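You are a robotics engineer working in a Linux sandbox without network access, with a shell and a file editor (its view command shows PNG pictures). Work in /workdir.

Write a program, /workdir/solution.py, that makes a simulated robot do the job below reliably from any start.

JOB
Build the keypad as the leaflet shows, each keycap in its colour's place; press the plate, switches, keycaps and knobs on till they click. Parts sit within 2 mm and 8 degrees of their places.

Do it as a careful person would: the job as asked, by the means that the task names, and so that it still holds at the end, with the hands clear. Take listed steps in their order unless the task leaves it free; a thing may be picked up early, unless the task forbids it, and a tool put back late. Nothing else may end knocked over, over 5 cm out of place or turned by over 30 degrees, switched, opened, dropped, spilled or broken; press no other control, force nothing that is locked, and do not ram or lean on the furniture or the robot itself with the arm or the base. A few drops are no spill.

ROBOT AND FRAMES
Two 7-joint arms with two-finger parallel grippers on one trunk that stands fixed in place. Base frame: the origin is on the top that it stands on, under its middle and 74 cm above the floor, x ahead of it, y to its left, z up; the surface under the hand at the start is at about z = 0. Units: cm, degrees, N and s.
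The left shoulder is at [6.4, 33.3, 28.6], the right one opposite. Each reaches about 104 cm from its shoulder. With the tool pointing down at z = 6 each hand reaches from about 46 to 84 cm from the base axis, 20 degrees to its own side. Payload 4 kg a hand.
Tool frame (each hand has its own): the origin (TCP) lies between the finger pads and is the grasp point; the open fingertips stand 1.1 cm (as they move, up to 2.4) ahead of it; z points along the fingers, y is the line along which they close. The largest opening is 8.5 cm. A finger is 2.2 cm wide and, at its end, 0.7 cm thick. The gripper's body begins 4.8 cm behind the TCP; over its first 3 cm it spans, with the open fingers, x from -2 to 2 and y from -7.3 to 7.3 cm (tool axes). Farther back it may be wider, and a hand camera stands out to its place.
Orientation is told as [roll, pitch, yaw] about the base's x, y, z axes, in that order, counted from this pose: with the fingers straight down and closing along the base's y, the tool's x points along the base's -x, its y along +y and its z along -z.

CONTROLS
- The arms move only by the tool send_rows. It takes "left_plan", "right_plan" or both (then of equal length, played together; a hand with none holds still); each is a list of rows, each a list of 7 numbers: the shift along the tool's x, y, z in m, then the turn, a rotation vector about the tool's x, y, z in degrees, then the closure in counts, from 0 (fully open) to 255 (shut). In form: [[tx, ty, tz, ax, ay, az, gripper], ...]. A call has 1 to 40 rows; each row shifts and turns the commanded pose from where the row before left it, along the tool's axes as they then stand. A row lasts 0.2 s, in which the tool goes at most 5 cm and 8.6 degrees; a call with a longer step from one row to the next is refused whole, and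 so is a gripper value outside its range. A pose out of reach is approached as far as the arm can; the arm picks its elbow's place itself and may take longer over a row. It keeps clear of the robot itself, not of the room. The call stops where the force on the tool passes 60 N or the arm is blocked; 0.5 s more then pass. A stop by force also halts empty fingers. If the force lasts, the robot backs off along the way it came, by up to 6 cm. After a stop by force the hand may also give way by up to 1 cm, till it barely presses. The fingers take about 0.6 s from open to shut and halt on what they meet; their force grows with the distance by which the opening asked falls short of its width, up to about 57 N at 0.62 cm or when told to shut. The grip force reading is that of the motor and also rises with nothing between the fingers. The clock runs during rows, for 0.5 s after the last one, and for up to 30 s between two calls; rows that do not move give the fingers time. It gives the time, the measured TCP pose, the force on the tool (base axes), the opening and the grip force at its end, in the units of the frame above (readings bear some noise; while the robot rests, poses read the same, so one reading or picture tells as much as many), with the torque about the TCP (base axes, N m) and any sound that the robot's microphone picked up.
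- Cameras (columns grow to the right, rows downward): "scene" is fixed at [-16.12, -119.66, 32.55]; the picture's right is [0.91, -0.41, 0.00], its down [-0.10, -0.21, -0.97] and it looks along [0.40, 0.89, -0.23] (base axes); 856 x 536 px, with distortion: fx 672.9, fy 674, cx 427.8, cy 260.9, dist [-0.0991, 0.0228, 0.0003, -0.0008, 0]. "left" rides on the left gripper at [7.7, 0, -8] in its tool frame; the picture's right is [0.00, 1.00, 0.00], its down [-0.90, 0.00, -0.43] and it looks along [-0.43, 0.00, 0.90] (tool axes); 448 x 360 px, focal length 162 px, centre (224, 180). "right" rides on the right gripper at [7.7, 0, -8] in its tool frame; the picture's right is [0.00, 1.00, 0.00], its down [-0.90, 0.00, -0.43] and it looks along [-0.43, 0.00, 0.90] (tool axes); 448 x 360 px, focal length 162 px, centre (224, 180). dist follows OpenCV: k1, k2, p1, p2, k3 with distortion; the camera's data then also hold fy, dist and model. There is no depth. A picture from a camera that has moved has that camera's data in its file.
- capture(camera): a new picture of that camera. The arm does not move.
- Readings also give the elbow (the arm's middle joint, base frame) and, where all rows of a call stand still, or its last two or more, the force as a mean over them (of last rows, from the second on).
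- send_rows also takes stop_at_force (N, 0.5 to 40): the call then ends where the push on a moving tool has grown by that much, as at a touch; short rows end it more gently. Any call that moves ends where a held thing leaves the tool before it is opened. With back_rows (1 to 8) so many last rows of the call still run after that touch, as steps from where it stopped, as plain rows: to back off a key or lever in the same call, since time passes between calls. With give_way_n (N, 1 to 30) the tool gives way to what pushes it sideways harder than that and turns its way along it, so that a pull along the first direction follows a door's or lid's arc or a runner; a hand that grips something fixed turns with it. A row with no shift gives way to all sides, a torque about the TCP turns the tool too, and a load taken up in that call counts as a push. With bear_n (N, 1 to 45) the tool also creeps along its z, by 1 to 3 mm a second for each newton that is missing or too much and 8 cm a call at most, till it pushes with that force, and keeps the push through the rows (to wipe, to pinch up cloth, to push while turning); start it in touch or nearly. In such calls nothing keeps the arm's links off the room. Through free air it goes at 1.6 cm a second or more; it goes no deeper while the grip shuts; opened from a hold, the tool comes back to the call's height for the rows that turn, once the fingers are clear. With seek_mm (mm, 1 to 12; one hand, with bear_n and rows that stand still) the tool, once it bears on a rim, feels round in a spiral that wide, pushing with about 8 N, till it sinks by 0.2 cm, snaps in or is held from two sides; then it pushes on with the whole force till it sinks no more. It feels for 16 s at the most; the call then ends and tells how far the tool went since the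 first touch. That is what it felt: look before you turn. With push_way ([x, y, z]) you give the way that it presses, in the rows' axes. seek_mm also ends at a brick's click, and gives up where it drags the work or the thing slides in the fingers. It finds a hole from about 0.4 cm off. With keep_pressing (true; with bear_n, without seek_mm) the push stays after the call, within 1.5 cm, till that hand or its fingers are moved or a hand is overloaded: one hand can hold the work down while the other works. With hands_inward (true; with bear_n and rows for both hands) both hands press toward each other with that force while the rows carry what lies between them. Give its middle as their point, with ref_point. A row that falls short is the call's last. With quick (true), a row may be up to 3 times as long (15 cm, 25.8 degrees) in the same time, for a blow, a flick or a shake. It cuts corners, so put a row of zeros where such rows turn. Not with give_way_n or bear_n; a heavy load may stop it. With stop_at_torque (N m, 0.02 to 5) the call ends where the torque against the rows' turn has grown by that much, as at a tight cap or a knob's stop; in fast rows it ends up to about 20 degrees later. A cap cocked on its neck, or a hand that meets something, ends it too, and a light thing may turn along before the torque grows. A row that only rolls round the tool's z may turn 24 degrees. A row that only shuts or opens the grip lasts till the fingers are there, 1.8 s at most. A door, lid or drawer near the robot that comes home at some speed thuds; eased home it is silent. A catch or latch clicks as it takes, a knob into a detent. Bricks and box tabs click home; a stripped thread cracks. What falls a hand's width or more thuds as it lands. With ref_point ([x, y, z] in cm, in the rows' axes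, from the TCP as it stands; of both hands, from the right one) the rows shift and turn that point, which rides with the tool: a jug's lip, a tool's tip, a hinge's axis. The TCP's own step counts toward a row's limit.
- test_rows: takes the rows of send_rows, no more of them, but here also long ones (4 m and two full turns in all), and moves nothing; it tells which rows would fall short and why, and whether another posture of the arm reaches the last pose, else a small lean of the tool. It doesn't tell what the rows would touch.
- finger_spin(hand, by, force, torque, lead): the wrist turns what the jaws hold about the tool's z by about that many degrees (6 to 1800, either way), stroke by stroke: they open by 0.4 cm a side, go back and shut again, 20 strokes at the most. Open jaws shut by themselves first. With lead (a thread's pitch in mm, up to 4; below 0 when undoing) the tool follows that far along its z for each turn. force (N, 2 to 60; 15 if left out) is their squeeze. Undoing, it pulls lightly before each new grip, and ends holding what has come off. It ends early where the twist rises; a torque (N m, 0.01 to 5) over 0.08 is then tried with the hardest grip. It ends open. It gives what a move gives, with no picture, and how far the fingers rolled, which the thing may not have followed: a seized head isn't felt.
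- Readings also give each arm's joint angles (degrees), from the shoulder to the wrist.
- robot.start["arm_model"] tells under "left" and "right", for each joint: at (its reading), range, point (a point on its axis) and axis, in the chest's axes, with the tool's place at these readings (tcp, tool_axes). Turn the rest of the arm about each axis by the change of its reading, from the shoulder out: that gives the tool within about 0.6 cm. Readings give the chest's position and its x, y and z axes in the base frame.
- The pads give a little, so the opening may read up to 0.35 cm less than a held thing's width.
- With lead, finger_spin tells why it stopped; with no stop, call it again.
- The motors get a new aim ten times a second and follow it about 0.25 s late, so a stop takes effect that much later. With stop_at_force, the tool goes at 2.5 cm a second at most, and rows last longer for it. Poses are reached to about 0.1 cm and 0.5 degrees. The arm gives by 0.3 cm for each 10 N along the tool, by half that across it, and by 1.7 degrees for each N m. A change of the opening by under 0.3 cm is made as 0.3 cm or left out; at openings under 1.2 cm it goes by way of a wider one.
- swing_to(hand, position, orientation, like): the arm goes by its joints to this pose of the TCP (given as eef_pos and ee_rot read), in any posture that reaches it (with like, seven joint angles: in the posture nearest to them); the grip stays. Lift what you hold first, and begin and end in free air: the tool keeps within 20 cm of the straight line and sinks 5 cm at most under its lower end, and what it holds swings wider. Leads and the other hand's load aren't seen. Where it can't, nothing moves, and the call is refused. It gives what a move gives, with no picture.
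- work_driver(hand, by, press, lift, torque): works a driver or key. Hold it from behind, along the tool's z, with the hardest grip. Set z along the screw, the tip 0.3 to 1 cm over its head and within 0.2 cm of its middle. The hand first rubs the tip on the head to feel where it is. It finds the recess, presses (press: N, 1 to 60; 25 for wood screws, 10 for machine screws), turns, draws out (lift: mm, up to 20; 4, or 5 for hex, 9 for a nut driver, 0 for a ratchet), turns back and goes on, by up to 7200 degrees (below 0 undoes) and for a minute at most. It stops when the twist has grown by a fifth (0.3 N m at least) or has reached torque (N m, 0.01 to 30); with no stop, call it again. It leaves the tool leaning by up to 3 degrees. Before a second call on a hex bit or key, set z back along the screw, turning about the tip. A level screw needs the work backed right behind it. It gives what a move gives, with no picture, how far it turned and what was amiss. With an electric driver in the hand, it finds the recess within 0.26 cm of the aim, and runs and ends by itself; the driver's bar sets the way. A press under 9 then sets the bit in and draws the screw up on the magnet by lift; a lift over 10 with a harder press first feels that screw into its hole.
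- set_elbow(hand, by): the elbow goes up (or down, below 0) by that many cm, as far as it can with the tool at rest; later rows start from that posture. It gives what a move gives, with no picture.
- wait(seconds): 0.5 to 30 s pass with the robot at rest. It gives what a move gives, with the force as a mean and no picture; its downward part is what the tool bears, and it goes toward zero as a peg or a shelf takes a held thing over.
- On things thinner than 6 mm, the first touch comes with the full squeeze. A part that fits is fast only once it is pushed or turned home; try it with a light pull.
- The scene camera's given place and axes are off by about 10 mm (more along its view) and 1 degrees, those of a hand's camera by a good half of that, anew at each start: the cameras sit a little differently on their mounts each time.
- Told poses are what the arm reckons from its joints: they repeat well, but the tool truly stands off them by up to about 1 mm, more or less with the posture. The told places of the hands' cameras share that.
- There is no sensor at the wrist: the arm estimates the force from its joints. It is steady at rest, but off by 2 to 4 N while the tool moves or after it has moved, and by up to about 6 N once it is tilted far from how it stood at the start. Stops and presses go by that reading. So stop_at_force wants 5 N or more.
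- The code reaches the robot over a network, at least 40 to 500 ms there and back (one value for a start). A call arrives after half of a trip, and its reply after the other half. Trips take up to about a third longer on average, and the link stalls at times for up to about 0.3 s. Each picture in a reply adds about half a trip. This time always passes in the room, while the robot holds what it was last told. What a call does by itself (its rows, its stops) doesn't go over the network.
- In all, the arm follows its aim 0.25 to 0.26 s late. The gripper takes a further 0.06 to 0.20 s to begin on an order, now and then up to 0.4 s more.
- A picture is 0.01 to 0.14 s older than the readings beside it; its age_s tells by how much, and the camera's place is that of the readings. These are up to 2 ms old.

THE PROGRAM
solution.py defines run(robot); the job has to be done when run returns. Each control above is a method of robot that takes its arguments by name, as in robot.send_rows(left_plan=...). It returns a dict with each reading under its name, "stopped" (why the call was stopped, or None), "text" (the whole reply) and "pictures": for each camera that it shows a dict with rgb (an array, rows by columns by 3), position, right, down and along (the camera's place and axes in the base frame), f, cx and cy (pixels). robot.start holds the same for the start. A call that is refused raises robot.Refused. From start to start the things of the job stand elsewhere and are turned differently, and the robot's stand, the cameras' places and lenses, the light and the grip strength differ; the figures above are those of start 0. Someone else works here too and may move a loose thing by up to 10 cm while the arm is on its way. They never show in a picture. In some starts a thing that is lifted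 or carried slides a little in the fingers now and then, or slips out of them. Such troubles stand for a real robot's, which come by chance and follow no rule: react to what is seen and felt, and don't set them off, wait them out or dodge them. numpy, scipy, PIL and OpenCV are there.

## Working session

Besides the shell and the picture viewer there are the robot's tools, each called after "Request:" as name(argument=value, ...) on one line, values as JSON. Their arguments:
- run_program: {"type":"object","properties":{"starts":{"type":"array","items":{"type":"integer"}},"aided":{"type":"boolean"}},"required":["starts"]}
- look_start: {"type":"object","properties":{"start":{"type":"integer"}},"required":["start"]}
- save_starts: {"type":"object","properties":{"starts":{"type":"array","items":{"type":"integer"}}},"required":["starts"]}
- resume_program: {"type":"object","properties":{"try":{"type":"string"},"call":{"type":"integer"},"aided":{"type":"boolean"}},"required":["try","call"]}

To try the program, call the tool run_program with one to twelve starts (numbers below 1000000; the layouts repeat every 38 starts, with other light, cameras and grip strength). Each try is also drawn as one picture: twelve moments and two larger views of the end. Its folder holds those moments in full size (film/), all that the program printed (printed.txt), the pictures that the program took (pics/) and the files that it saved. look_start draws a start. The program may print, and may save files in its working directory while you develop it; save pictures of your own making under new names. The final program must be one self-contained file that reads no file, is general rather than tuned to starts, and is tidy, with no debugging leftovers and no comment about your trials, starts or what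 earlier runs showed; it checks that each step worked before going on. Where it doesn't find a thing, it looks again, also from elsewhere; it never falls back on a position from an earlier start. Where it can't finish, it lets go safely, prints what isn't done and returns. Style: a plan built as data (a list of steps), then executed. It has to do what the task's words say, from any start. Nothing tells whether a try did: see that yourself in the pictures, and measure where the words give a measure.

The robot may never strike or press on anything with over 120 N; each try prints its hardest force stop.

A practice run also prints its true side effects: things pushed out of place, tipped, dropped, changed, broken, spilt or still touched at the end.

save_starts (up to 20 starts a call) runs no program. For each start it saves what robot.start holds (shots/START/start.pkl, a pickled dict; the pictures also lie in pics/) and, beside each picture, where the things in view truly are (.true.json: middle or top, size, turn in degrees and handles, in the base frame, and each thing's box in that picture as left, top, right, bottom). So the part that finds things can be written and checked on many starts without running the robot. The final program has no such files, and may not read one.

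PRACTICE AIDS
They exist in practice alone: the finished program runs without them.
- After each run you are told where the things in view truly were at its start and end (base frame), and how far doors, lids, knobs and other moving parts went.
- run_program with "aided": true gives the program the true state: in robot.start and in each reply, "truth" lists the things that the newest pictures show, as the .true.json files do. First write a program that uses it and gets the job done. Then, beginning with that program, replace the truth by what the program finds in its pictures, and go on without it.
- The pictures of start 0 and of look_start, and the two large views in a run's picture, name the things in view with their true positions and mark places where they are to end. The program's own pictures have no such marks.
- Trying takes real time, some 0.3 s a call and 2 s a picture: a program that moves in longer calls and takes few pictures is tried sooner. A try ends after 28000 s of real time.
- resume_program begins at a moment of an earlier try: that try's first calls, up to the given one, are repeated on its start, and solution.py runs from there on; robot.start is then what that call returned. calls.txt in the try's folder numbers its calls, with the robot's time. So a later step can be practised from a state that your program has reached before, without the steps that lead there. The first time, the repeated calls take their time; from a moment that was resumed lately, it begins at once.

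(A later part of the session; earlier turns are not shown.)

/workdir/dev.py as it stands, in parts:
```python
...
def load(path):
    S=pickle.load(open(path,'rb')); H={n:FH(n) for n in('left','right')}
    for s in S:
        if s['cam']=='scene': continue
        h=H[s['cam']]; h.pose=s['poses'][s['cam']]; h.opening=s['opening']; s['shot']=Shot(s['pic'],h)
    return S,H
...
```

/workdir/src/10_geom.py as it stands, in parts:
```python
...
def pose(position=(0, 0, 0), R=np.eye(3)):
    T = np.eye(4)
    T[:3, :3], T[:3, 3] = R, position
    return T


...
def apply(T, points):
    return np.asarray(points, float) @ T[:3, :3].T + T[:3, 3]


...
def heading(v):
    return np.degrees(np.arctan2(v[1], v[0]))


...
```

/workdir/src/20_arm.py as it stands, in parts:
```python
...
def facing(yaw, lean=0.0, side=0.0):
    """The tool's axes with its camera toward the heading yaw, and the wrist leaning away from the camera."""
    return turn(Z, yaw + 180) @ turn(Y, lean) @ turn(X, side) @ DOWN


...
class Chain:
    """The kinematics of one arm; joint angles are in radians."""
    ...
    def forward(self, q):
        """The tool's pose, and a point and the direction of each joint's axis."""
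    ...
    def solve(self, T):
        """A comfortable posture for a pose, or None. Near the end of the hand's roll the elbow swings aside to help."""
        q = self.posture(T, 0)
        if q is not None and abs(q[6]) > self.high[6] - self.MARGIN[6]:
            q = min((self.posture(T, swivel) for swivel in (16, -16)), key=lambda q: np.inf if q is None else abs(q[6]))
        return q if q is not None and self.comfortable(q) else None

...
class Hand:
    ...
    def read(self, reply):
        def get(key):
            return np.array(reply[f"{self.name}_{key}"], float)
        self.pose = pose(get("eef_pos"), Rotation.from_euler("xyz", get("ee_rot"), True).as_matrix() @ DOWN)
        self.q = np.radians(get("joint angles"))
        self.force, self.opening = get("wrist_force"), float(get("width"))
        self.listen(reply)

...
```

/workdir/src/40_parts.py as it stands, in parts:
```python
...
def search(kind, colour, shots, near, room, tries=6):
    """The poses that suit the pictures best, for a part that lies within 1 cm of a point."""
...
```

```bash
cd /workdir && cat src/70_job.py
```

```text
# ---------------------------------------------------------------- looking round

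LOOKOUTS = ((25, -43), (25, -25), (25, -62), (30, -5), (20, -45))
# Each hand's views of its half of the kit, as (x, y, distance, the heading of its camera) in the kit's frame
SURVEYS = {
    "right": [(7.3, y, 20, 0) for y in (-32, -17, -2, 13)]
    + [(6.3, y, 15, yaw) for y, yaw in ((13, 90), (11, 180), (7, 270), (-11, 270), (-13, 180), (-9, 90))]
    + [(-5.7, y, 20, 90) for y in (-2, -17, -32)],
    "left": [(-5.7, y, 20, 180) for y in (41, 27, 13)]
    + [(6.3, y, 15, yaw) for y, yaw in ((10, 180), (10, 270), (13, 340), (14, 90), (13, 20))]
    + [(8.3, y, 20, 0) for y in (27, 41)]}
SLANTS = ((0, 0, 1), (-0.3, 0.35, 1), (0.2, -0.4, 1))       # from where it looks, each time that it looks again


def toward(way, yaw=None):
    """Rates views by how near they come from a direction, and with the camera toward a heading."""
    return lambda ways, stances: 1.5 * degrees_of(ways @ unit(way)) + (
        0 if yaw is None else 0.6 * degrees_of(stances[:, :, 0] @ turn(Z, yaw) @ X))


def afresh(shots, place):
    """Rates views by how well they look down aslant on a place, from another side than shots."""
    used = [unit(shot.camera[:3, 3] - place) for shot in shots]
    return lambda ways, stances: 1.2 * np.maximum(np.abs(degrees_of(ways[:, 2]) - 37) - 8, 0) + sum(
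        70 * np.exp(-(degrees_of(ways @ way) / 42) ** 2) for way in used)


def endwise(axis):
    """Rates views by how well they show either end of a thing."""
    return lambda ways, stances: 2 * np.maximum(degrees_of(np.abs(ways @ axis)), 42)


class Scout:
    """Moves the hands round the bench and finds the parts on it. One hand works while the other is parked."""

    def __init__(self, robot):
        self.hands = [Hand(robot, "right", pose((14, -68, 26), facing(0))),
                      Hand(robot, "left", pose((29, 17, 26), facing(90)))]      # the working one first
        self.bench = Bench([hand.chain.shoulder for hand in self.hands])

    def air(self, hand, without=None, parked=False):
        """The room in which a hand travels."""
        other = self.hands[hand is self.hands[0]]
        return Room(self.bench.solids(without) + self.bench.blankets() + other.body(parked))

    def park(self, hand):
        if hand.miss(hand.park) > 3:
            hand.travel(hand.park, self.air(hand))

    def use(self, hand):
        if hand is not self.hands[0]:
            self.hands.reverse()
        self.park(self.hands[1])

    def look(self, target, distance, cost, hands=None, part=None):
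        """A picture of target by the hand that gets the best view, or None."""
        views = [(rating + 30 * self.hands.index(hand), hand, T) for hand in hands or self.hands
                 for rating, T in itertools.islice(hand.viewpoints(
                     target, distance, cost, self.air(hand, parked=True), self.bench.blinds(part)), 6)]
        for _, hand, T in sorted(views, key=lambda view: view[0]):
            self.use(hand)
            legs = hand.route(T, self.air(hand))
            if legs:
                hand.follow(legs)
                hand.grip(Hand.WIDE)
                return Shot(hand)
        return None

    def survey(self, hand, slant):
        shots = [self.look(apply(self.bench.kit, (x, y, 1)), distance, toward(np.add(slant, 0.015 * x * X), yaw), [hand])
                 for x, y, distance, yaw in SURVEYS[hand.name]]
        return [shot for shot in shots if shot]

    def find_kit(self):
        """The rough poses of the long parts."""
        for x, y in LOOKOUTS:
            shot = self.look(np.array([x, y, 0.0]), 36, toward(Z))
            poses = {kind.name: shot and spot_long_part(kind.name, shot, kind.level) for kind in (CASE, CIRCUIT_BOARD, PLATE)}
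            if all(T is not None for T in poses.values()):
                return poses
        raise Trouble("the kit isn't to be seen")

    def get_to_know(self):
        """Finds the kit, how the cameras sit, the leaflet and the parts. Gives the keycaps' colours in their order."""
        for hand in self.hands:
            x, y, z = hand.aim[:3, 3]
            hand.line(pose((min(x, 33), y, max(z, 26)), hand.aim[:3, :3]), 3.0)
        poses, doubt, shots = self.find_kit(), spread((1, 1, 0.04), (0.1, 0.1, 2)), []
        for slant in SLANTS:
            sure = True
            for hand in sorted(self.hands, key=lambda hand: hand.name, reverse=True):
                self.bench.lay_out(poses)
                shots += self.survey(hand, slant)
                poses, sightings = calibrate(hand, [shot for shot in shots if shot.hand is hand], poses,
                                             dict.fromkeys(poses, doubt))
                doubt, sure = spread((0.07, 0.07, 0.04), 0.1), sure and len(sightings) >= 5
            self.bench.lay_out(poses)
            foot = self.bench.map_out(shots)
            colours = foot is not None and read_colours(shots, foot)
            if sure and colours:
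                self.bench.take_stock(shots)
                return colours
        raise Trouble("the kit or the leaflet can't be made out")

    def search_round(self, place):
        """Takes stock of what lies round a place."""
        shots = []
        for x, y in ((1, 1), (-1, 1), (-1, -1), (1, -1), (0, 0)):
            shots.append(self.look(np.r_[place[:2] + 3 * np.array([x, y]), 1.5], 19, toward((0.25 * x, 0.25 * y, 1))))
        self.bench.take_stock([shot for shot in shots if shot])

    def search_all(self, slant):
        self.bench.take_stock([shot for hand in list(self.hands) for shot in self.survey(hand, slant)])

    def sight_long(self, part, guess, doubt, shot):
        """What a picture tells of a long part that may be hidden in places, or None."""
        hiding = Room([solid for other in self.bench.built() + self.bench.loose
                       if other.kind and other.kind is not part.kind and other.place[2] > guess[2, 3] - 0.1
                       for solid in other.solids(0.05)])
        sighting = sight_rims(shot, part.kind.name, guess, doubt, lambda points: hiding.hides(shot.camera[:3, 3], points, 0))
        return sighting if sighting.match > 0.5 else None

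    def inspect_long(self, part):
        """The pose of a long part, as two new pictures show it, or None."""
        guess, doubt = part.pose, spread((0.3, 0.3, 0.2), (1, 1, 1.5))
        for again in (False, True):
            if again:
                shot = self.look(part.place, 34, toward(Z), part=part)
                guess, doubt = shot and spot_long_part(part.kind.name, shot, 1.6), spread((1, 1, 0.6), (2, 4, 2))
                if guess is None:
                    break
            shots = [self.look(apply(guess, (0, y, 0.5)), 16, toward(Z), part=part) for y in (4, -4)]
            sightings = [find_rims(shot, part.kind.name, guess, doubt) for shot in shots if shot]
            if sightings and sightings[-1].match > 0.5:
                last = sightings[-1].pose
                return fuse([s for s in sightings if s.match > 0.5 and apart(s.pose, last)[0] < 0.4], guess, doubt)
        return None

    def inspect_small(self, part):
        """The small part at a place, as new pictures from near show it, or None."""
        options = [(part.kind, part.colour)] if part.kind else [(SWITCH, None), (KNOB, None)] + [
            (KEYCAP, part.colour)] * bool(part.colour)
        room, shots, found = self.bench.blinds(part), [], None
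        for _ in range(3):
            shot = self.look(part.place, 12, afresh(shots, part.place), self.hands[:1] if shots else None, part)
            shots += [shot] if shot else []
            found = recognise(options, part.place, shots[-2:], room, 6) if len(shots) > 1 else None
            if found:
                break
        if found and found.kind is KNOB:
            if not socket_end(found.pose, shots):
                shots += filter(None, [self.look(found.place, 12, endwise(found.pose[:3, 2]), part=part)])
            if socket_end(found.pose, shots) < 0:
                found.pose = found.pose @ pose(R=turn(X, 180))
        return found

    def inspect(self, part):
        """Looks closely at a loose part and corrects what is known of it. Tells whether it is there."""
        if part.long:
            T = self.inspect_long(part)
            if T is None:
                raise Trouble(f"the {part.kind.name} isn't to be seen")
            part.pose = T
            return True
        found = self.inspect_small(part)
        if found:
            part.kind, part.colour, part.pose = found.kind, found.colour, self.bench.settled(found.kind, found.pose)
            return True
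        self.bench.loose.remove(part)
        if part.kind:
            self.search_round(part.place)
        return False


# ---------------------------------------------------------------- the job

@dataclass
class Step:
    """One part, and its place along the keypad."""
    kind: object
    along: float = 0.0
    colour: str = None

    @property
    def home(self):
        return pose((0, self.along, HOLDS[self.kind].home))

    def __str__(self):
        return " ".join(filter(None, (self.colour, self.kind.name, f"at {self.along:+.1f}" * bool(self.along))))


def leaflet_steps(colours):
    return ([Step(CIRCUIT_BOARD), Step(PLATE)] + [Step(SWITCH, y) for y in KEYS]
            + [Step(KEYCAP, y, colour) for y, colour in zip(KEYS, colours)] + [Step(KNOB, y) for y in SHAFTS])


class Builder(Scout):
    """Fits the parts."""

    ATTEMPTS = 10      # of moves for one part

    def __init__(self, robot):
        super().__init__(robot)
        self.held = None        # the part in the working hand, and the move that took it
        self.heard = 0          # the clicks before this step

    @property
    def clicked(self):
        return sum(hand.clicks for hand in self.hands) > self.heard

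    def above(self, hand, T):
        return hover(T, hand.opening, Room(self.bench.blankets()), hand.load)

    def suitable(self, step):
        """Yields the parts for a step, each just looked at. It searches ever more widely for them."""
        home, seen = (self.bench.keypad @ step.home)[:3, 3], []
        for slant in SLANTS:
            while True:
                parts = [part for part in self.bench.loose if part not in seen and (
                    part.kind is None or (part.kind, part.colour) == (step.kind, step.colour))]
                if not parts or len(seen) > 24:
                    break
                part = min(parts, key=lambda part: (part.kind is None, np.linalg.norm(part.place - home) > 2.5,
                                                    len(part.failures) > 1, part.tilt > 40, -part.place[1]))
                seen.append(part)
                if self.inspect(part) and (part.kind, part.colour) == (step.kind, step.colour):
                    yield part
            if any(part in self.bench.loose and (part.kind, part.colour) == (step.kind, step.colour) for part in seen):
                return
            self.search_all(slant)

    def sits(self, part, step):
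        """Whether a part lies in its seat, so that only a press is missing."""
        home = self.bench.keypad @ step.home
        if part.long:
            off = apply(inverse(home) @ part.pose, [10 * Y, -10 * Y])
            return np.abs(np.abs(off[:, :2]) - 10 * Y[:2]).max() < 0.3 and off[:, 2].max() < 0.3 + 0.1 * (part.kind is PLATE)
        off = difference(part.kind.symmetric(part.pose, home), home)
        return (np.linalg.norm(off[:2]) < 0.3 and off[2] < HOLDS[part.kind].caught + 0.15
                and np.degrees(np.linalg.norm(off[3:])) < 18)

    def measure(self, part, guess, doubt, shot, shifts=(np.zeros(3),), least=2.2):
        """The pose of a part near a guess, in one picture."""
        if part.long:
            sightings = [self.sight_long(part, shifted(guess, shift), doubt, shot) for shift in shifts]
            if any(sightings):
                return fuse([max(filter(None, sightings), key=lambda s: s.match)], guess, doubt)
        else:
            room = self.bench.blinds(part)
            fits = [refine(part.kind, part.colour, [shot], guess, doubt, room, shifted(guess, shift)) for shift in shifts]
            fit = max(fits, key=lambda fit: fit.score + 0.3 * (fit is fits[0]))
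            if fit.score > least:
                return fit.pose
        raise Trouble(f"the {part.kind.name} isn't where it should be")

    def take(self, part, move):
        hand, long = move.hand, part.long
        self.use(hand)
        part.pose = move.start
        part.failures.append(part.pose @ move.grip)
        hand.grip(move.opening)
        hand.travel(self.above(hand, part.pose @ move.grip), self.air(hand))
        seen = self.measure(part, part.pose, spread((0.12, 0.12, 0.03), (0.3, 0.3, 0.5) if long else (1, 1, 2.5)), Shot(hand))
        if apart(seen, part.pose)[0] > 0.35:
            raise Trouble(f"the {part.kind.name} has moved")
        part.pose = seen
        T = part.pose @ move.grip
        hand.reach(self.above(hand, T), 0.1)
        if hand.feel(T, 8, 0.3):
            if hand.miss(T) > 0.25:
                raise Trouble(f"the fingers meet something by the {part.kind.name}")
        elif hand.miss(T) > 0.1:
            hand.reach(T, 0.1)
        grip = inverse(part.pose) @ hand.pose
        hand.grip(move.hold.asked)
        if not move.hold.asked + 0.07 < hand.opening < max(move.opening - 0.3, move.hold.width + 0.3):
            raise Trouble(f"the fingers miss the {part.kind.name}")
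        grip[:3, 3] -= grip[:3, 1] * (grip[:3, 1] @ (grip[:3, 3] - move.grip[:3, 3]))      # they have centred it
        self.held, move.grip = (part, move), grip
        hand.load = apply(inverse(grip), part.kind.points)
        hand.line(self.above(hand, shifted(hand.aim, 0.3 * Z)), 1.0)

    def let_go(self, hand):
        """Opens the fingers and lifts them clear."""
        hand.grip(hand.opening + 0.85)
        self.held, hand.load = None, NOTHING
        hand.line(self.above(hand, hand.aim), 1.0)

    def lay_down(self, part, move, goal):
        hand = move.hand
        hand.travel(self.above(hand, goal @ move.grip), self.air(hand, part))
        hand.feel(goal @ move.grip, 6, 0.3)
        self.let_go(hand)

    def sight_keypad(self, shot):
        """The keypad's pose, as the topmost of its long parts shows in a picture."""
        top = [part for part in self.bench.fitted if part.long][-1]
        for doubt in (spread((0.15, 0.15, 0.04), (0.1, 0.2, 0.5)), spread((0.5, 0.5, 0.04), (0.1, 0.2, 1.5))):
            guess = self.bench.keypad @ top.pose
            sighting = self.sight_long(top, guess, doubt, shot)
            if sighting:
                T = fuse([sighting], guess, doubt) @ inverse(top.pose)
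                self.bench.keypad = pose(np.r_[T[:2, 3], CASE.level], turn(Z, heading(T[:3, 0])))
                return T
        raise Trouble("the keypad isn't where it should be")

    def aim_at_seat(self, part, move, seat):
        """Holds a part beside the keypad and measures both in one picture. Gives the part's pose at home."""
        hand, long = move.hand, part.long
        over = self.above(hand, self.bench.keypad @ seat @ move.grip)
        beside = hand.chain.within(shifted(over, self.bench.keypad[:3, 0] * (6.0 if long else 4.5)))
        q = hand.chain.solve(over)
        postures = None if q is None else hand.chain.follow(q, between(over, beside, 1.0))
        if postures is None:
            raise Trouble(f"the {part.kind.name} has turned in the fingers")
        hand.travel(beside, self.air(hand, part), postures[-1])
        shot, axes = Shot(hand), np.kron(np.eye(2), hand.pose[:3, :3])
        doubt = spread((0.2, 0.05, 0.15), (2, 3, 0.3)) if long else spread((0.06, 0.03, 0.08), (3 if part.kind is SWITCH else 1.5, 3, 1))
        shifts = [np.zeros(3), -0.3 * Z, 0.3 * hand.pose[:3, 0], -0.3 * hand.pose[:3, 0]]
        part.pose = self.measure(part, hand.pose @ inverse(move.grip), axes @ doubt @ axes.T, shot, shifts, 1.2)
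        if part.kind is KNOB:
            part.pose = KNOB.symmetric(part.pose, hand.pose @ inverse(move.grip))
        move.grip = inverse(part.pose) @ hand.pose
        hand.load = apply(inverse(move.grip), part.kind.points)
        return self.sight_keypad(shot) @ seat

    def insert(self, part, move):
        """Sets a held part into its seat."""
        hand, hold, seat = move.hand, move.hold, inverse(self.bench.keypad) @ move.goal

        def height():
            return (hand.pose @ inverse(move.grip))[2, 3] - home[2, 3]

        for _ in range(3):
            home = self.aim_at_seat(part, move, seat)
            T = home @ move.grip
            hand.line(self.above(hand, T))
            hand.reach(shifted(T, Z * (hold.caught + 0.65)), 0.06)
            hand.feel(shifted(T, -0.05 * Z), 6, 0.12)
            if height() > hold.caught and part.kind is not SWITCH and not self.clicked:
                hand.bear(10, seek_mm=3)
                hand.ease()
            if height() <= hold.caught or self.clicked:
                part.pose = shifted(home, Z * 0.2 * (part.kind in (SWITCH, PLATE)))
                return
            hand.line(self.above(hand, hand.aim), 1.0)
        raise Trouble(f"the {part.kind.name} doesn't go in")

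    def press(self, hand):
        """Presses straight down, harder each time, until a part clicks."""
        for force in (10, 16, 23, 31, 38, 45):
            if self.clicked or hand.bear(force):
                break
        hand.ease()

    def press_with_fingertips(self, part, step):
        top = apply(part.pose, Z * part.kind.points[:, 2].max())
        found = Planner(self.bench, self.hands, part, self.bench.keypad @ step.home).fingertip_pose(top)
        if found is None:
            raise Trouble(f"no hand gets at the {part.kind.name} to press it")
        hand, T = found
        self.use(hand)
        hand.grip(0)
        hand.travel(self.above(hand, T), self.air(hand))
        hand.reach(shifted(T, 0.7 * Z), 0.08)
        hand.feel(shifted(T, -0.4 * Z), 6, 0.15)
        self.press(hand)
        hand.line(self.above(hand, hand.aim), 1.0)

    def mount(self, part, move, step):
        """Takes a part to the keypad and lets it go there. A keycap or knob is pressed on while it is held."""
        self.insert(part, move)
        if part.kind in (KEYCAP, KNOB):
            self.press(move.hand)
        self.let_go(move.hand)
        move.hand.grip(max(move.hand.opening, 4.0))
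        shot, long = Shot(move.hand), part.long
        self.sight_keypad(shot) if not long else None
        part.pose = self.measure(part, part.pose, spread((0.1, 0.1, 0.25), (2, 2, 0.5)) if long else spread(0.1, 5), shot)

    def recover(self):
        """Gets the working hand clear and empty; what it holds goes back where it lay."""
        hand = self.hands[0]
        hand.ease()
        if self.held:
            part, move = self.held
            hand.send([hand.aim])
            if hand.opening > move.hold.asked + 0.07:
                hand.line(self.above(hand, shifted(hand.aim, 0.3 * Z)), 1.0)
                part.pose = move.start
                return self.lay_down(part, move, move.start)
            part.pose = pose(np.r_[(hand.pose @ inverse(move.grip))[:2, 3], move.start[2, 3]], move.start[:3, :3])
        if self.held or Room(self.bench.blankets()).gap(apply(hand.pose, finger_points(round(hand.opening, 1)))) < 0.3:
            self.let_go(hand)

    def advance(self, step):
        """Makes one move toward a step. Gives the part once it is fitted."""
        blocked = []
        for part in self.suitable(step):
            if not self.sits(part, step):
                move = Planner(self.bench, self.hands, part, self.bench.keypad @ step.home).first_move(part.pose)
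                if move is None:
                    blocked.append(part)
                    continue
                self.take(part, move)
                if move.rest is not None:
                    self.lay_down(part, move, move.goal)
                    part.pose = move.rest
                    part.failures.clear()
                    return None
                self.mount(part, move, step)
                if not self.sits(part, step):
                    raise Trouble(f"the {part.kind.name} doesn't sit right")
            if part.kind is not CIRCUIT_BOARD and not self.clicked:
                self.press_with_fingertips(part, step)
                if not self.clicked:
                    raise Trouble(f"the {part.kind.name} doesn't click")
            return part
        raise Trouble(f"no hand gets at the {step.kind.name}" if blocked else f"the {step.kind.name} isn't to be found")

    def fit(self, step):
        """Does a step. Tells whether it worked."""
        self.heard = sum(hand.clicks for hand in self.hands)
        for _ in range(self.ATTEMPTS):
            try:
                part = self.advance(step)
            except Trouble as trouble:
                print(f"{step}: {trouble}")
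                self.recover()
                continue
            if part:
                self.bench.loose.remove(part)
                self.bench.fitted.append(Part(part.kind, part.colour, step.home))
                return True
        return False


def run(robot):
    builder = Builder(robot)
    steps = leaflet_steps(builder.get_to_know())
    for step in steps:
        if not builder.fit(step):
            print("not done:", step)
            break
    for hand in builder.hands:
        builder.park(hand)
```

```bash
cd /workdir && cat src/z_debug.py; cat lg mk.sh ed.py; cat d2.py; ls runs | tail -30
```

```text
# ================= development log only
import pickle, time, traceback
np.set_printoptions(precision=2, suppress=True, linewidth=220)
class D:
    f = None; calls = 0; t = 0; truth = []; depth = 0; shots = []; tag = ''; last = None; reply = None
NAMES = {'switch': 'key switch', 'keycap': 'square keycap', 'knob': 'encoder knob', 'plate': 'switch plate', 'circuit board': 'keypad circuit board', 'case': 'keypad case'}
def log(*a):
    print('%4d %6.1f' % (D.calls, D.t), ' ' * D.depth, *a, file=D.f, flush=True)
def tf(T):
    return '%s y%.0f l%.0f s%.0f' % (T[:3, 3], heading(T[:3, 0]), np.degrees(np.arcsin(np.clip(T[2, 0], -1, 1))), np.degrees(np.arcsin(np.clip(T[2, 1], -1, 1))))
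def pf(kind, T):
    s = '%s t%.0f y%.0f' % (T[:3, 3], angle(T[:3, 2], Z), heading(T[:3, 0]))
    if kind is None: return s
    c = apply(T, Z * (kind.points[:, 2].max() + kind.points[:, 2].min()) / 2)
    C = [t for t in D.truth if t['name'] == NAMES[kind.name]]
    if C:
        t = min(C, key=lambda t: np.linalg.norm(c - t['centre']))
        s += ' TRUE err %s t%s y%s' % (c - t['centre'], t.get('tilt'), t.get('yaw'))
    return s
class Spy:
    def __init__(s, r): s.r = r; s.start = r.start; s.Refused = r.Refused
    def __getattr__(s, n):
        def call(**k):
            r = getattr(s.r, n)(**k); D.calls += 1; D.t = r.get('t', D.t); D.reply = r
            if n == 'capture':
                D.truth = r.get('truth') or []; D.last = {k: v for k, v in r['pictures'][k['camera']].items() if k != 'rgb'}
            h = [l for l in r['text'].splitlines() if l.startswith('heard') or 'first touch' in l or 'short' in l]
            if h or r.get('stopped'): log('!', n, (r.get('stopped') or '')[:110], *[l[:160] for l in h if not l.startswith('stopped')])
            return r
        return call
def wrap(cls, name, before=None, after=None):
    old = getattr(cls, name)
    def new(self, *a, **k):
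        if before: log(name, before(self, *a, **k))
        D.depth += 1; c = time.process_time()
        try: r = old(self, *a, **k)
        except Trouble as e:
            if not getattr(e, 'logged', 0): log('TROUBLE in', name, e, D.fit if name == 'measure' else ''); e.logged = 1
            raise
        finally: D.depth -= 1
        if after:
            s = after(self, r, *a, **k)
            if s is not None: log(name, '=', s, '(%.0fs)' % (time.process_time() - c) if time.process_time() - c > 4 else '')
        return r
    setattr(cls, name, new)
def shot_after(s, r, hand):
    D.shots.append(dict(call=D.calls, cam=hand.name, pic=D.last, truth=D.truth, pose=hand.pose, opening=hand.opening, mount=hand.mount, calibrated=hand.calibrated, tag=D.tag)); s.call = D.calls
wrap(Shot, '__init__', None, shot_after)
def mv(m):
    if m is None: return 'none'
    return '%s%s open %.1f %s -> %s %s' % (m.hand.name, '*' * (m.hold is ANYHOW), m.opening, tf(m.start @ m.grip), tf(m.goal @ m.grip), 'SEAT' if m.rest is None else 'release %.0f rest %.0f' % (angle(m.goal[:3, 2], Z), angle(m.rest[:3, 2], Z)))
def setag(t): D.tag = t; return t
wrap(Builder, 'fit', lambda s, st: '=========== ' + str(st), lambda s, r, st: r)
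wrap(Scout, 'get_to_know', None, lambda s, r: '%s keypad %s mounts %s' % (r, tf(s.bench.keypad), [h.mount[:3, 3] for h in s.hands]))
wrap(Bench, 'take_stock', None, lambda s, r, sh: ' '.join('%s%s%s' % (p.colour or (p.kind.name[:2] if p.kind else ''), '' if p.kind else '?', np.r_[p.place[:2].round(), round(p.tilt)].astype(int)) for p in s.loose))
wrap(Bench, 'map_out', None, lambda s, r, sh: None if r is None else r[:3, 3])
wrap(Scout, 'look', None, lambda s, r, *a, **k: 'NO VIEW of %s' % a[0] if r is None else None)
wrap(Scout, 'inspect', lambda s, p: setag('inspect %s %s' % (p.kind and p.kind.name, p.place)), lambda s, r, p: '%s %s %s' % (r, s.hands[0].name, pf(p.kind, p.pose)))
wrap(Scout, 'search_round', lambda s, p: setag('search %s' % p)); wrap(Scout, 'search_all', lambda s, p: setag('search all'))
wrap(Builder, 'take', lambda s, p, m: setag('take') and mv(m), lambda s, r, p, m: 'opening %.2f' % m.hand.opening)
def boxes(room): return [(b.pose, b.half, b.radius) for b in room.things]
def rec(s, p, g, d, sh, *a):
    D.shots[-1].setdefault('measures', []).append(dict(kind=p.kind.name, colour=p.colour, guess=g, doubt=d, blinds=boxes(s.bench.blinds(p)), keypad=s.bench.keypad, fitted=[(f.kind.name, f.pose) for f in s.bench.fitted])); D.best = -9
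_measure = Builder.measure
def measure(s, *a):
    rec(s, *a); return _measure(s, *a)
Builder.measure = measure
wrap(Builder, 'measure', None, lambda s, r, p, g, *a: '%s | moved %s | %s' % (pf(p.kind, r), (difference(r, g) * (1, 1, 1, 57, 57, 57)).round(2), D.fit))
wrap(Builder, 'sight_keypad', None, lambda s, r, sh: '%s y%.2f %s' % (r[:3, 3], heading(r[:3, 0]), D.fit))
wrap(Builder, 'aim_at_seat', lambda s, *a: setag('beside')); wrap(Builder, 'lay_down', lambda s, p, m, g: g[:3, 3]); wrap(Builder, 'insert'); wrap(Builder, 'mount')
wrap(Builder, 'recover', lambda s: ''); wrap(Builder, 'press_with_fingertips', lambda s, *a: ''); wrap(Builder, 'advance')
wrap(Builder, 'let_go', lambda s, h: setag('let go'))
def hs(h): return 'F %s w %.2f' % (h.force.round(1), h.opening)
wrap(Hand, 'feel', None, lambda h, r, T, *a: '%s off %s %s' % (r, difference(h.pose, T)[:3], hs(h)))
wrap(Hand, 'reach', None, lambda h, r, T, *a: 'off %s' % (difference(h.pose, T) * (1, 1, 1, 57, 57, 57)) if h.miss(T) > a[0] else None)
wrap(Hand, 'bear', None, lambda h, r, f, **k: '%s %s tip %s %s' % (f, k, apply(h.pose, Z * tip_reach(h.opening)), hs(h)))
wrap(Hand, 'travel', None, lambda h, r, T, *a: 'OFF %s' % difference(h.pose, T)[:3] if h.miss(T) > 0.5 else None)
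wrap(Hand, 'route', None, lambda h, r, T, *a: 'NONE to %s' % tf(T) if r is None else None)
_refine, _rims, _run, _print = refine, sight_rims, run, print
D.fit = ''; D.best = -9
def refine(*a, **k):
    r = _refine(*a, **k)
    if r.score > D.best: D.fit, D.best = 'gains %s' % r.gains.mean(0).round(1), r.score
    return r
def sight_rims(*a, **k):
    r = _rims(*a, **k); D.fit = 'match %.2f' % r.match; return r
def run(robot):
    D.f = open('log.txt', 'w'); t0 = time.time()
    try: _run(Spy(robot))
    except Exception: traceback.print_exc(file=D.f); print(traceback.format_exc()[-600:])
    finally:
        pickle.dump(D.shots, open('shots.pkl', 'wb')); D.f.flush()
        print('calls', D.calls, 'shots', len(D.shots), 'sim', round(D.t), 'cpu', round(time.process_time()), 'real', round(time.time() - t0))
#!/bin/bash
# ./lg run from_call to_call
awk -v a=$2 -v b=$3 '$1>=a && $1<=b' runs/*$1/log.txt | grep -v "the force on the tool changed\|let_go\|aim_at_seat\|bear = 1.5\|inspect inspect\|fit = " | sed 's/TRUE //; s/  */ /g; s/\[ /[/g' | cut -c1-${4:-170}
#!/bin/bash
# ./mk.sh = final program; ./mk.sh d = with the development log
cd /workdir; cat src/[0-9][0-9]_*.py > solution.py
[ "$1" = d ] && cat src/z_debug.py >> solution.py
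python3 -m py_compile solution.py
def sub(p, old, new, count=1):
    p = 'src/' + p; s = open(p).read()
    assert s.count(old) >= 1, ('NOT FOUND', p, old[:70])
    assert count != 1 or s.count(old) == 1, ('MANY', p, old[:70])
    open(p, 'w').write(s.replace(old, new))
def between(p, a, b, new):
    """replaces from the start of a up to (not including) b"""
    p = 'src/' + p; s = open(p).read(); i = s.index(a); j = s.index(b, i) if b else len(s)
    open(p, 'w').write(s[:i] + new + s[j:])
import pickle,time,glob,sys
for f in sorted(glob.glob('src/[0-9][0-9]_*.py')): exec(compile(open(f).read(),f,'exec'))
np.set_printoptions(precision=2,suppress=True,linewidth=200)
class FH:
    def picture(s): return s.pic
class Run:
    """shots of a run, by call number in log.txt"""
    def __init__(s,name):
        s.dir=glob.glob('runs/*%s'%name)[-1]; s.S=pickle.load(open(s.dir+'/shots.pkl','rb'))
        P=sorted([p for p in glob.glob(s.dir+'/pics/*.png') if not p.split('/')[-1].startswith('000')],key=lambda p:int(p.split('/')[-1].split('_')[0]))
        assert len(P)==len(s.S),(len(P),len(s.S))
        for d,p in zip(s.S,P): d['png']=p
        s.final={n:[d['mount'] for d in s.S if d['cam']==n][-1] for n in('left','right')}
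    def rec(s,call): return [d for d in s.S if d['call']<=call][-1]
    def shot(s,call):
        d=s.rec(call) if not isinstance(call,dict) else call
        h=FH(); h.name=d['cam']; h.pose=d['pose']; h.opening=d['opening']; h.mount=s.final[h.name]; h.calibrated=d['calibrated']
        h.pic=dict(d['pic'],rgb=cv2.imread(d['png'])[:,:,::-1]); sh=Shot(h); h.calibrated=True; sh.call=d['call']; sh.truth=d['truth']; sh.tag=d['tag']; return sh
def montage(ims,n):
    h,w=ims[0].shape[:2]; rows=(len(ims)+n-1)//n
    W=np.zeros((rows*h,n*w,3),np.uint8)
    for i,im in enumerate(ims): W[i//n*h:(i//n+1)*h,i%n*w:(i%n+1)*w]=im
    return W
def bgr(shot,k=1): return cv2.resize((shot.rgb[:,:,::-1]*255).astype(np.uint8),None,fx=k,fy=k,interpolation=cv2.INTER_CUBIC)
def overlay(kind,shot,T,size=56,k=3,lines=True):
    p=Patch(shot,T[:3,3],size); im=cv2.resize((p.rgb[:,:,::-1]*(.4+.6*p.free[...,None])*255).astype(np.uint8),None,fx=k,fy=k,interpolation=cv2.INTER_CUBIC)
    if not lines: return im
    L=kind.drawn(inverse(p.camera)@T,p.lens,size,k); e=np.zeros(L.shape,bool); e[1:]|=L[1:]!=L[:-1]; e[:,1:]|=L[:,1:]!=L[:,:-1]
    if kind.sides>4:
        B=np.array([0]+[np.flatnonzero(kind.facet==f)[0]//kind.sides+1 for f in range(1,len(kind.paints))])[L]; e[:]=0; e[1:]|=B[1:]!=B[:-1]; e[:,1:]|=B[:,1:]!=B[:,:-1]
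    im[e]=(im[e]*.5+np.array([255,255,0])*.5).astype(np.uint8)
    return im
def rimview(shot,name,T,k=3,blind=lambda p:np.zeros(len(p),bool)):
    im=bgr(shot,k); E=rim_edges(shot,T,RIMS[name],2,blind)
    if E:
        for p,n,o,c in zip(shot.project(E[0]),*E[1:]):
            cv2.circle(im,tuple(np.round((p+.5)*k-.5).astype(int).tolist()),2,(0,255,0) if abs(o)<.7 and c>.2 else (0,0,255) if c>.2 else (255,0,255),-1)
    return im
def deg(d): return d*np.array([1,1,1,57.3,57.3,57.3])
def tilt_of(T): return angle(T[:3,2],Z)
012_start0
013_start0
014_start0
015_start1
016_start13
016_start17
016_start18
016_start24
016_start30
016_start31
016_start33
016_start38
016_start5
016_start6
017_start0
017_start23
018_start0
018_start23
019_start0
019_start23
020_start23
021_start1
021_start2
021_start23
021_start3
021_start4
021_start5
021_start6
021_start7
022_start7
```

```bash
cd /workdir && ls runs/021_start1 | head -20; grep -h "TROUBLE" runs/021_*/log.txt | sed 's/^ *[0-9]* *[0-9.]* *//' | cut -c1-90 | sort | uniq -c | sort -rn | head -20; grep -h "heard" runs/021_*/log.txt | sed 's/.*heard/heard/' | cut -c1-40| sort | uniq -c; cat src/x7.py; grep -h "bear = " runs/021_start1/log.txt | grep -v "= 1.5" | head -12
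```

```text
calls.txt
film
film.png
log.txt
pics
printed.txt
shots.pkl
solution.py
     10 TROUBLE in advance the switch isn't to be found 
      6 TROUBLE in reach the left hand falls short of its aim 
      5 TROUBLE in take the fingers meet something by the switch 
      1 TROUBLE in travel the right hand finds no free way 
      1 TROUBLE in travel stopped in row 7 (right hand): the held thing left the tool; the command
      1 TROUBLE in travel stopped in row 33 (left hand): the arm was blocked (upper arm on somethi
      1 TROUBLE in travel stopped in row 20 (left hand): the arm was blocked (upper arm on somethi
      1 TROUBLE in sight_keypad the keypad isn't where it should be 
      1 TROUBLE in reach the left arm falls short 
      1 TROUBLE in measure the knob isn't where it should be gains [-2.  1.]
      1 TROUBLE in insert the keycap doesn't go in 
      2 heard: pop
     91 heard: snap

def run(robot):
    np.set_printoptions(precision=2, suppress=True, linewidth=200)
    sc = Scout(robot); rng = np.random.default_rng(0); out = []
    for hand in sc.hands:
        x, y, z = hand.aim[:3, 3]
        hand.line(pose((min(x, 33), y, max(z, 26)), hand.aim[:3, :3]), 3.0)
    R, L = sc.hands
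    sc.park(R); sc.use(L)
    t = robot.wait(seconds=0.5)['t']
    def swing(h, q, show=False):
        nonlocal t
        T = h.chain.forward(q)[0]; q0 = h.q
        try: r = robot.swing_to(hand=h.name, position=T[:3, 3].tolist(), orientation=Rotation.from_matrix(T[:3, :3] @ DOWN).as_euler('xyz', True).tolist(), like=np.degrees(q).tolist())
        except robot.Refused as e: print('refused', e); return
        h.read(r); h.aim = T
        print('dq %.0f dist %.0f dt %.1f' % (np.degrees(np.abs(q - q0).max()), np.linalg.norm(T[:3, 3] - h.chain.forward(q0)[0][:3, 3]), r['t'] - t), 'qerr %.1f' % np.degrees(np.abs(h.q - q).max()), 'err', (difference(h.pose, T) * (1, 1, 1, 57, 57, 57)), r['stopped']); t = r['t']
        if show: print(r['text'][:260])
    def flip(q):
        q = q.copy(); q[5] *= -1; q[[4, 6]] = (q[[4, 6]] + 2 * np.pi) % (2 * np.pi) - np.pi; return q
    swing(L, L.chain.solve(pose((29, -10, 26), facing(0))), True)
    swing(L, L.chain.solve(pose((29, -11, 26), facing(5))))
    swing(L, L.chain.solve(pose((29, -17, 24), facing(-90))))
    swing(L, flip(L.chain.solve(pose((27, -27, 24), facing(-90, 60)))))
    swing(L, L.chain.solve(pose((29, -17, 24), facing(-90))))
    swing(L, L.chain.solve(pose((29, -17, 24), facing(90))))
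    swing(L, L.chain.solve(pose((29, -17, 24), facing(140))))
    swing(L, L.chain.solve(pose((29, -17, 24), facing(-90))))
    swing(L, L.chain.posture(pose((29, -17, 24), facing(-90)), 25))
    swing(L, L.chain.solve(pose((27, -32, 24), facing(-90, 20))))
    L.line(shifted(L.aim, -1 * Z)); print(difference(L.pose, L.aim))
    swing(L, L.chain.solve(L.park))
    for y, yaw in ((-60, 90), (-45, 90), (-20, 0), (-10, 90), (-43, -90)):
        q = R.chain.solve(pose((27, y, 26), facing(yaw, 15)))
        if q is not None: swing(R, q)
 122  247.1     bear = 10 {} tip [ 21.79 -42.28   3.28] F [-1.7  1.  10. ] w 0.00 
 123  248.9     bear = 16 {} tip [ 21.77 -42.28   3.27] F [-1.6  1.2 16.1] w 0.00 
 124  250.7     bear = 23 {} tip [ 21.76 -42.28   3.26] F [-1.4  1.3 22.9] w 0.00 
 125  252.4     bear = 31 {} tip [ 21.74 -42.28   3.24] F [-1.1  1.8 32.3] w 0.00 
 126  254.2     bear = 38 {} tip [ 21.77 -42.25   3.15] F [-0.4  2.4 35.4] w 0.00 
 160  325.9     bear = 10 {} tip [ 21.7  -38.76   4.1 ] F [-1.7  1.5  9.8] w 0.00 
 161  327.7     bear = 16 {} tip [ 21.67 -38.76   4.02] F [-2.6  5.1 16. ] w 0.00 
 191  379.1     bear = 10 {} tip [ 21.62 -40.73   4.09] F [-2.   2.6  9.8] w 0.00 
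 222  421.7     bear = 10 {} tip [ 21.68 -42.88   4.18] F [0.2 1.1 9.5] w 0.00 
 223  423.4     bear = 16 {} tip [ 21.7  -42.85   4.06] F [-0.6  7.  16.7] w 0.00 
 260  481.5     bear = 10 {} tip [ 21.74 -43.36   4.09] F [-1.3  0.7  9.9] w 0.00 
 317  598.0     bear = 10 {} tip [ 21.73 -45.47   4.1 ] F [-0.6 -1.7  9.6] w 0.00 
```

```bash
cd /workdir && cat t35.py; cat t25.py; head -5 runs/021_start1/calls.txt | cut -c1-300; grep -n "bear_n" runs/021_start1/calls.txt | head -3 | cut -c1-300
```

```text
exec(open('d2.py').read())
st=pickle.load(open('shots/5/start.pkl','rb'))
class R: start=st
sc=Scout(R); h=sc.hands[1]; sc.hands.reverse()
K=pose((21.7,-43,1)); sc.bench.lay_out({'case':K,'circuit board':K,'plate':K}); sc.bench.others=sc.bench.others[:1]; sc.bench.leaflet=leaflet_solids(pose((35.4,-43,0)),.3)
o=sc.hands[1]; o.pose=o.park; o.q=o.chain.solve(o.park)
A=pose((32.01,-17.66,6.5),facing(-91,-5,-1)); B=pose((27.54,-27.69,6.5),facing(-90,60))
h.aim=h.pose=A; h.q=h.chain.solve(A); print(np.degrees(h.q),np.degrees(h.chain.solve(B)))
legs=h.route(B,sc.air(h)); print([len(l) for l in legs])
q=h.q
for i,T in enumerate(sum(legs,[])):
    for _ in range(3): q,e=h.chain.step(q,T)
    if i%4==0: print(i,T[:3,3].round(1),np.degrees(q).round(),h.chain.links(q)[1].round(),h.chain.links(q)[2].round())
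from dev import *
import json
from multiprocessing import Pool
cv2.setNumThreads(1)
class R: pass
PARKS={'left':pose((29,17,26),facing(90)),'right':pose((14,-68,26),facing(0))}
def world(st):
    r=R(); r.start=pickle.load(open('shots/%d/start.pkl'%st,'rb'))
    hands=[Hand(r,n,PARKS[n]) for n in('right','left')]
    b=Bench([h.chain.shoulder for h in hands]); dy=5 if st==33 else 0
    b.lay_out({'case':pose((21.7,-43+dy,1)),'circuit board':pose((31.3,-30.4+dy,2.2)),'plate':pose((31.3,-55.6+dy,2.2))})
    T={}
    for f in glob.glob('shots/%d/pics/*.true.json'%st):
        d=json.load(open(f))
        for t in (d if isinstance(d,list) else d['things']): T[t['name'],tuple(t['centre'])]=t
    lf=([t for t in T.values() if t['name']=='keypad leaflet']+[{'centre':(0,-43.3+dy)}])[0]
    b.leaflet=leaflet_solids(pose((35.4,lf['centre'][1],0)),.3)
    K=pose((0,dy,0))
    b.others=[b.others[0],*around(b.kit,Carving.LOW,Carving.HIGH,CLUTTER),Box(K,(15.2,-92,0),(31.5,-79.2,7.8))]
    rng=np.random.default_rng(st); board=Room([b.top]+b.board+b.fixtures)
    for t in T.values():
        if t['name'] in KINDS:
            k=KINDS[t['name']]; c=np.array(t['centre']); tilt=t.get('tilt',0) or 0
            opts=[pose(c,turn(Z,t['yaw']+a)@turn(X,tilt)@turn(Z,ro)) for a in(0,90,180,270) for ro in((0,) if tilt in(0,31,75,90,93,107,113,118,136,180) else (0,15,30,45,60,75))]
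            g=np.array([board.gap(apply(P,k.points)) for P in opts]); ok=np.flatnonzero(g>min(g.max()-.05,-.15))
            P=opts[rng.choice(ok)]
            if k is KNOB: P=level_roll(P)
            b.loose.append(Part(k,None,P))
    return b,hands
def level_roll(P):
    return P@pose(R=turn(Z,heading(P[2,:2]))) if abs(P[2,2])<.99 else P
def desc(m):
    a=m.start@m.grip; g=m.goal@m.grip
    f=lambda T:'y%d l%d s%d'%(heading(T[:3,0]),np.degrees(np.arcsin(T[2,0])),np.degrees(np.arcsin(T[2,1])))
    return '%s o%.1f [%s]->[%s]%s'%(m.hand.name[0]+'*'*(m.hold is ANYHOW),m.opening,f(a),f(g),'' if m.rest is None else ' at %s rel %d rest %d drop %.1f'%(m.rest[:2,3].round(),tilt_of(m.goal),tilt_of(m.rest),apply(m.goal,KK[0].points)[:,2].min()-1))
KK=[None]
def job(st):
    b,hands=world(st); o=[]; t0=time.time(); ntr=0; rng=np.random.default_rng(st)
    steps=[(CIRCUIT_BOARD,0),(PLATE,0)]+[(SWITCH,y) for y in KEYS]+[(KEYCAP,y) for y in KEYS]+[(KNOB,y) for y in SHAFTS]
    for kind,y in steps:
        KK[0]=kind
        local=pose((0,y,HOLDS[kind].home)); C=[p for p in b.loose if p.kind is kind]
        if kind is KEYCAP and C: C=[C[rng.integers(len(C))]]
        if C:
            t=time.time(); PL=[Planner(b,hands,p,b.keypad@local) for p in sorted(C,key=lambda p:p.tilt)]
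            pl=next((pl for pl in PL if pl.direct(pl.part.pose)),None) or next((pl for pl in PL if pl.first_move(pl.part.pose)),None)
            if pl is None: o.append('  FAIL %s %s'%(kind.name,[(p.place.round(1).tolist(),round(p.tilt)) for p in C])); p=C[0]
            else:
                p=pl.part; line='  %s %s tilt %d y%.0f: '%(kind.name[:6],p.place[:2].round(1),p.tilt,y); n=0
                while 1:
                    m=Planner(b,hands,p,b.keypad@local).first_move(p.pose)
                    if m is None or n>4: line+='LOST'; break
                    line+=desc(m)+' | '
                    if m.rest is None: break
                    p.pose=m.rest; n+=1
                ntr+=n
                if V or n>1 or 'LOST' in line or '*' in line or time.time()-t>15: o.append(line+'%.0fs'%(time.time()-t))
            b.loose.remove(p)
        b.fitted.append(Part(kind,None,local))
    return '\n'.join(['%d: transfers %d, %.0fs'%(st,ntr,time.time()-t0)]+o)
V=sys.argv[1]=='v'
if __name__=='__main__':
    for r in Pool(2).imap(job,[int(a) for a in sys.argv[2:]] or range(38)): print(r,flush=True)
1 1.0 s send_rows
2 2.1 s send_rows
3 6.9 s send_rows
4 11.5 s send_rows
5 14.7 s send_rows
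```

```bash
cd /workdir && grep -n "heard: pop" runs/021_*/log.txt | cut -c1-120; cat > t38.py <<'E'
exec(open('d2.py').read())
import re
rows=[]
for d in sorted(glob.glob('runs/021_start*')):
    st=pickle.load(open('shots/%s/start.pkl'%d.split('start')[1],'rb'))
    ch={n:Chain(st['arm_model'][n],np.array(st['chest position'])) for n in('left','right')}
    last=None; seq=[]
    for l in open(d+'/log.txt'):
        m=re.search(r'take (left|right)\S* open \S+ \[.*?\] y\S+ l\S+ s\S+ -> \[(.*?)\] y(\S+) l(\S+) s(\S+) SEAT',l)
        if m: last=(m[1],pose(np.array(m[2].split(),float),facing(float(m[3]),float(m[4])))); seq=[]
        m=re.search(r'bear = (\d+) \{\} tip \[(.*?)\] F \[(.*?)\] w (\S+)',l)
        if m and last and float(m[4])>0.5:
            seq.append((float(m[1]),np.array(m[2].split(),float),np.array(m[3].split(),float)))
            if len(seq)>=3:
                c=ch[last[0]]; q=c.solve(last[1])
                if q is None: continue
                T,P,A=c.forward(q); tip=apply(T,Z*2.3); J=np.cross(A,tip-P).T/100
                C=J@np.diag(1/np.array([2000,2000,2000,2000,500,500,500.]))@J.T
                F=np.linalg.solve(C,Z); dF=seq[-2][2]-seq[0][2]
                rows.append((d[-7:],last[0],last[1][1,3].round(),round(heading(last[1][:3,0])),seq[-1][0],(dF/dF[2])[:2],(F/F[2])[:2],(C@Z*100).round(3)))
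for r in rows: print(*r)
E
./py t38.py | tail -30
```

```text
runs/021_start6/log.txt:222: 494 1058.8      ! send_rows  heard: pop
runs/021_start6/log.txt:264: 554 1184.3      ! send_rows  heard: pop
_start1 right -35.0 120 23.0 [0.08 0.08] [ 0.09 -0.24] [-0.01  0.01  0.01]
_start1 right -51.0 90 23.0 [-0.05  0.1 ] [-0.1  -0.13] [0.   0.   0.01]
start23 left -37.0 -90 23.0 [-0.15  0.55] [-0.11  0.58] [ 0.   -0.02  0.03]
start23 left -37.0 -90 31.0 [-0.1  0.5] [-0.11  0.58] [ 0.   -0.02  0.03]
start23 right -40.0 90 23.0 [ 0.06 -0.02] [-0.06 -0.33] [-0.    0.01  0.01]
start23 right -44.0 90 23.0 [0.02 0.06] [-0.13 -0.2 ] [-0.    0.01  0.  ]
start23 right -44.0 90 31.0 [0.   0.06] [-0.13 -0.2 ] [-0.    0.01  0.  ]
start23 right -47.0 90 23.0 [0.   0.09] [-0.12 -0.18] [0.   0.01 0.  ]
start23 right -47.0 90 31.0 [0.   0.08] [-0.12 -0.18] [0.   0.01 0.  ]
start23 right -49.0 90 23.0 [-0.05  0.07] [-0.12 -0.05] [0. 0. 0.]
start23 right -35.0 120 23.0 [0.06 0.  ] [ 0.09 -0.23] [-0.01  0.01  0.01]
start23 right -35.0 120 31.0 [ 0.06 -0.02] [ 0.09 -0.23] [-0.01  0.01  0.01]
start23 right -51.0 90 23.0 [-0.02  0.08] [-0.1  -0.13] [0.   0.   0.01]
start23 right -51.0 90 31.0 [ 0.05 -0.09] [-0.1  -0.13] [0.   0.   0.01]
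_start4 right -38.0 90 23.0 [ 0.05 -0.03] [-0.08 -0.36] [-0.    0.01  0.01]
_start4 right -40.0 90 23.0 [ 0.11 -0.02] [-0.06 -0.4 ] [-0.    0.01  0.01]
_start6 left -38.0 -90 23.0 [-0.14  0.55] [-0.12  0.73] [ 0.01 -0.02  0.04]
_start6 left -38.0 -90 31.0 [-0.08  0.41] [-0.12  0.73] [ 0.01 -0.02  0.04]
_start6 left -38.0 -90 38.0 [-0.1   0.49] [-0.12  0.73] [ 0.01 -0.02  0.04]
_start6 left -42.0 -90 23.0 [-0.08  0.55] [-0.12  0.77] [ 0.   -0.03  0.04]
_start6 left -42.0 -90 31.0 [-0.08  0.47] [-0.12  0.77] [ 0.   -0.03  0.04]
_start6 left -42.0 -90 38.0 [-0.08  0.53] [-0.12  0.77] [ 0.   -0.03  0.04]
_start6 right -47.0 90 23.0 [-0.43 -0.46] [-0.12 -0.18] [0.   0.01 0.  ]
_start6 right -51.0 90 23.0 [-0.03  0.09] [-0.1  -0.13] [0.   0.   0.01]
_start6 right -51.0 90 31.0 [-0.05  0.1 ] [-0.1  -0.13] [0.   0.   0.01]
_start7 right -38.0 90 23.0 [ 0.12 -0.05] [-0.08 -0.36] [-0.    0.01  0.01]
_start7 right -44.0 90 23.0 [0.   0.03] [-0.13 -0.2 ] [-0.    0.01  0.  ]
_start7 right -47.0 90 23.0 [-0.03  0.03] [-0.12 -0.18] [0.   0.01 0.  ]
_start7 right -49.0 90 23.0 [-0.05  0.11] [-0.12 -0.05] [0. 0. 0.]
_start7 right -51.0 90 23.0 [-0.02  0.09] [-0.1  -0.13] [0.   0.   0.01]
```

```bash
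cd /workdir && awk '$1>=483 && $1<=512' runs/021_start6/log.txt | sed 's/TRUE //; s/  */ /g; s/\[ /[/g' | cut -c1-150 | grep -v "let_go\|changed"; echo; awk '$1>=545 && $1<=570' runs/021_start6/log.txt | sed 's/TRUE //; s/  */ /g; s/\[ /[/g' | cut -c1-150 | grep -v "let_go\|changed"
```

```text
 483 1037.4 take = opening 1.79 
 483 1037.4 aim_at_seat beside
 485 1040.7 measure = [26.16 -37.7 6.11] t1 y-89 err [0.06 0.1 -0.1 ] t0 y-179.0 | moved [0. 0. -0. 1.1 -0.26 0.43] | gains [2.4 2.1] 
 485 1040.7 sight_keypad = [21.76 -42.94 1.03] y0.14 match 1.00 
 488 1047.0 feel = False off [0.01 -0.05 0.13] F [-0.2 1.8 3.5] w 1.79 
 489 1049.0 bear = 10 {} tip [21.75 -38.61 4.19] F [-0.9 5.5 10.5] w 1.79 
 490 1050.9 bear = 16 {} tip [21.75 -38.62 4.18] F [-1.6 8.3 15.6] w 1.79 
 491 1052.9 bear = 23 {} tip [21.75 -38.65 4.16] F [-1.9 10.5 22.7] w 1.79 
 492 1054.9 bear = 31 {} tip [21.76 -38.68 4.13] F [-2.8 15.1 30.2] w 1.79 
 493 1056.8 ! send_rows heard: snap
 493 1056.8 bear = 38 {} tip [21.78 -38.86 3.2 ] F [-3.9 17. 38.2] w 1.79 
 494 1058.8 ! send_rows heard: pop
 494 1058.8 bear = 1.5 {} tip [21.73 -38.79 3.3 ] F [0.6 -2.5 2.2] w 1.79 
 498 1062.9 sight_keypad = [21.76 -42.96 1.02] y0.01 match 0.98 
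 498 1062.9 measure = [21.75 -37.69 4.1 ] t2 y-90 err [0.05 0.11 -0.11] t0 y179.0 | moved [0. -0.01 -0. -1.95 -0.93 -0.48] | gains [3.5 3. ] 
 498 1062.9 fit = True (13s)
 498 1062.9 fit =========== yellow keycap at +3.2
 498 1062.9 inspect inspect keycap [33.02 -76.84 0.6 ]
 504 1078.5 inspect = True right [32.99 -76.83 0.55] t0 y85 err [-0.01 0.07 -0.06] t0 y85.0 
 504 1078.5 take right open 2.9 [33.03 -76.4 2.81] y-95 l25 s0 -> [21.76 -40.24 6.34] y90 l25 s0 SEAT
 508 1089.7 measure = [33. -76.8 0.55] t0 y-95 err [0. 0.1 -0.06] t0 y85.0 | moved [0.01 0.03 0. 0.26 0.19 -0.01] | gains [3.6 3. ] 
 510 1094.7 feel = False off [0.03 0.05 -0.03] F [1.9 1.9 0. ] w 2.83 
 512 1097.6 take = opening 1.79 
 512 1097.6 aim_at_seat beside

 548 1172.5 feel = False off [0.01 -0.06 0.27] F [0.5 2.3 3. ] w 1.79 
 549 1174.4 bear = 10 {} tip [21.77 -42.41 4.34] F [-0.5 6.7 10.2] w 1.79 
 550 1176.5 bear = 16 {} tip [21.8 -42.4 4.27] F [-0.9 9.6 15.5] w 1.79 
 551 1178.4 bear = 23 {} tip [21.79 -42.44 4.2 ] F [-1.5 12.9 23.3] w 1.79 
 552 1180.3 bear = 31 {} tip [21.8 -42.49 4.11] F [-2.3 18. 31.7] w 1.79 
 553 1182.3 ! send_rows heard: snap
 553 1182.3 bear = 38 {} tip [21.78 -42.71 3.28] F [-2.7 18.1 36.8] w 1.79 
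 554 1184.3 ! send_rows heard: pop
 554 1184.3 bear = 1.5 {} tip [21.74 -42.65 3.29] F [1. -4.2 2.3] w 1.79 
 555 1185.8 ! send_rows heard: snap
 558 1188.6 sight_keypad = [21.78 -42.99 1. ] y0.04 match 1.00 
 558 1188.6 measure = [21.76 -41.94 4.09] t3 y-90 err [0.06 0.06 -0.02] t0 y90.0 | moved [0.01 -0.04 -0.01 -2.42 -1.3 -0.41] | gains [3.5 2.8] 
 558 1188.6 fit = True 
 558 1188.6 fit =========== blue keycap at -1.1
 558 1188.6 inspect inspect keycap [25.47 -62.83 1.58]
 563 1194.5 inspect = True left [25.57 -62.86 1.55] t0 y72 err [0.07 0.14 -0.06] t0 y-19.0 
 563 1194.5 take right open 2.9 [25.47 -63.17 3.79] y72 l20 s0 -> [21.78 -44.37 6.32] y90 l20 s0 SEAT
 568 1210.3 measure = [25.5 -62.87 1.55] t1 y72 err [-0. 0.13 -0.06] t0 y-19.0 | moved [-0.07 -0.02 0. -0.28 0.45 0.14] | gains [4.8 2.8] 
 570 1214.7 feel = False off [0.05 0.07 -0.09] F [0. 0.6 -1.5] w 2.83 
```

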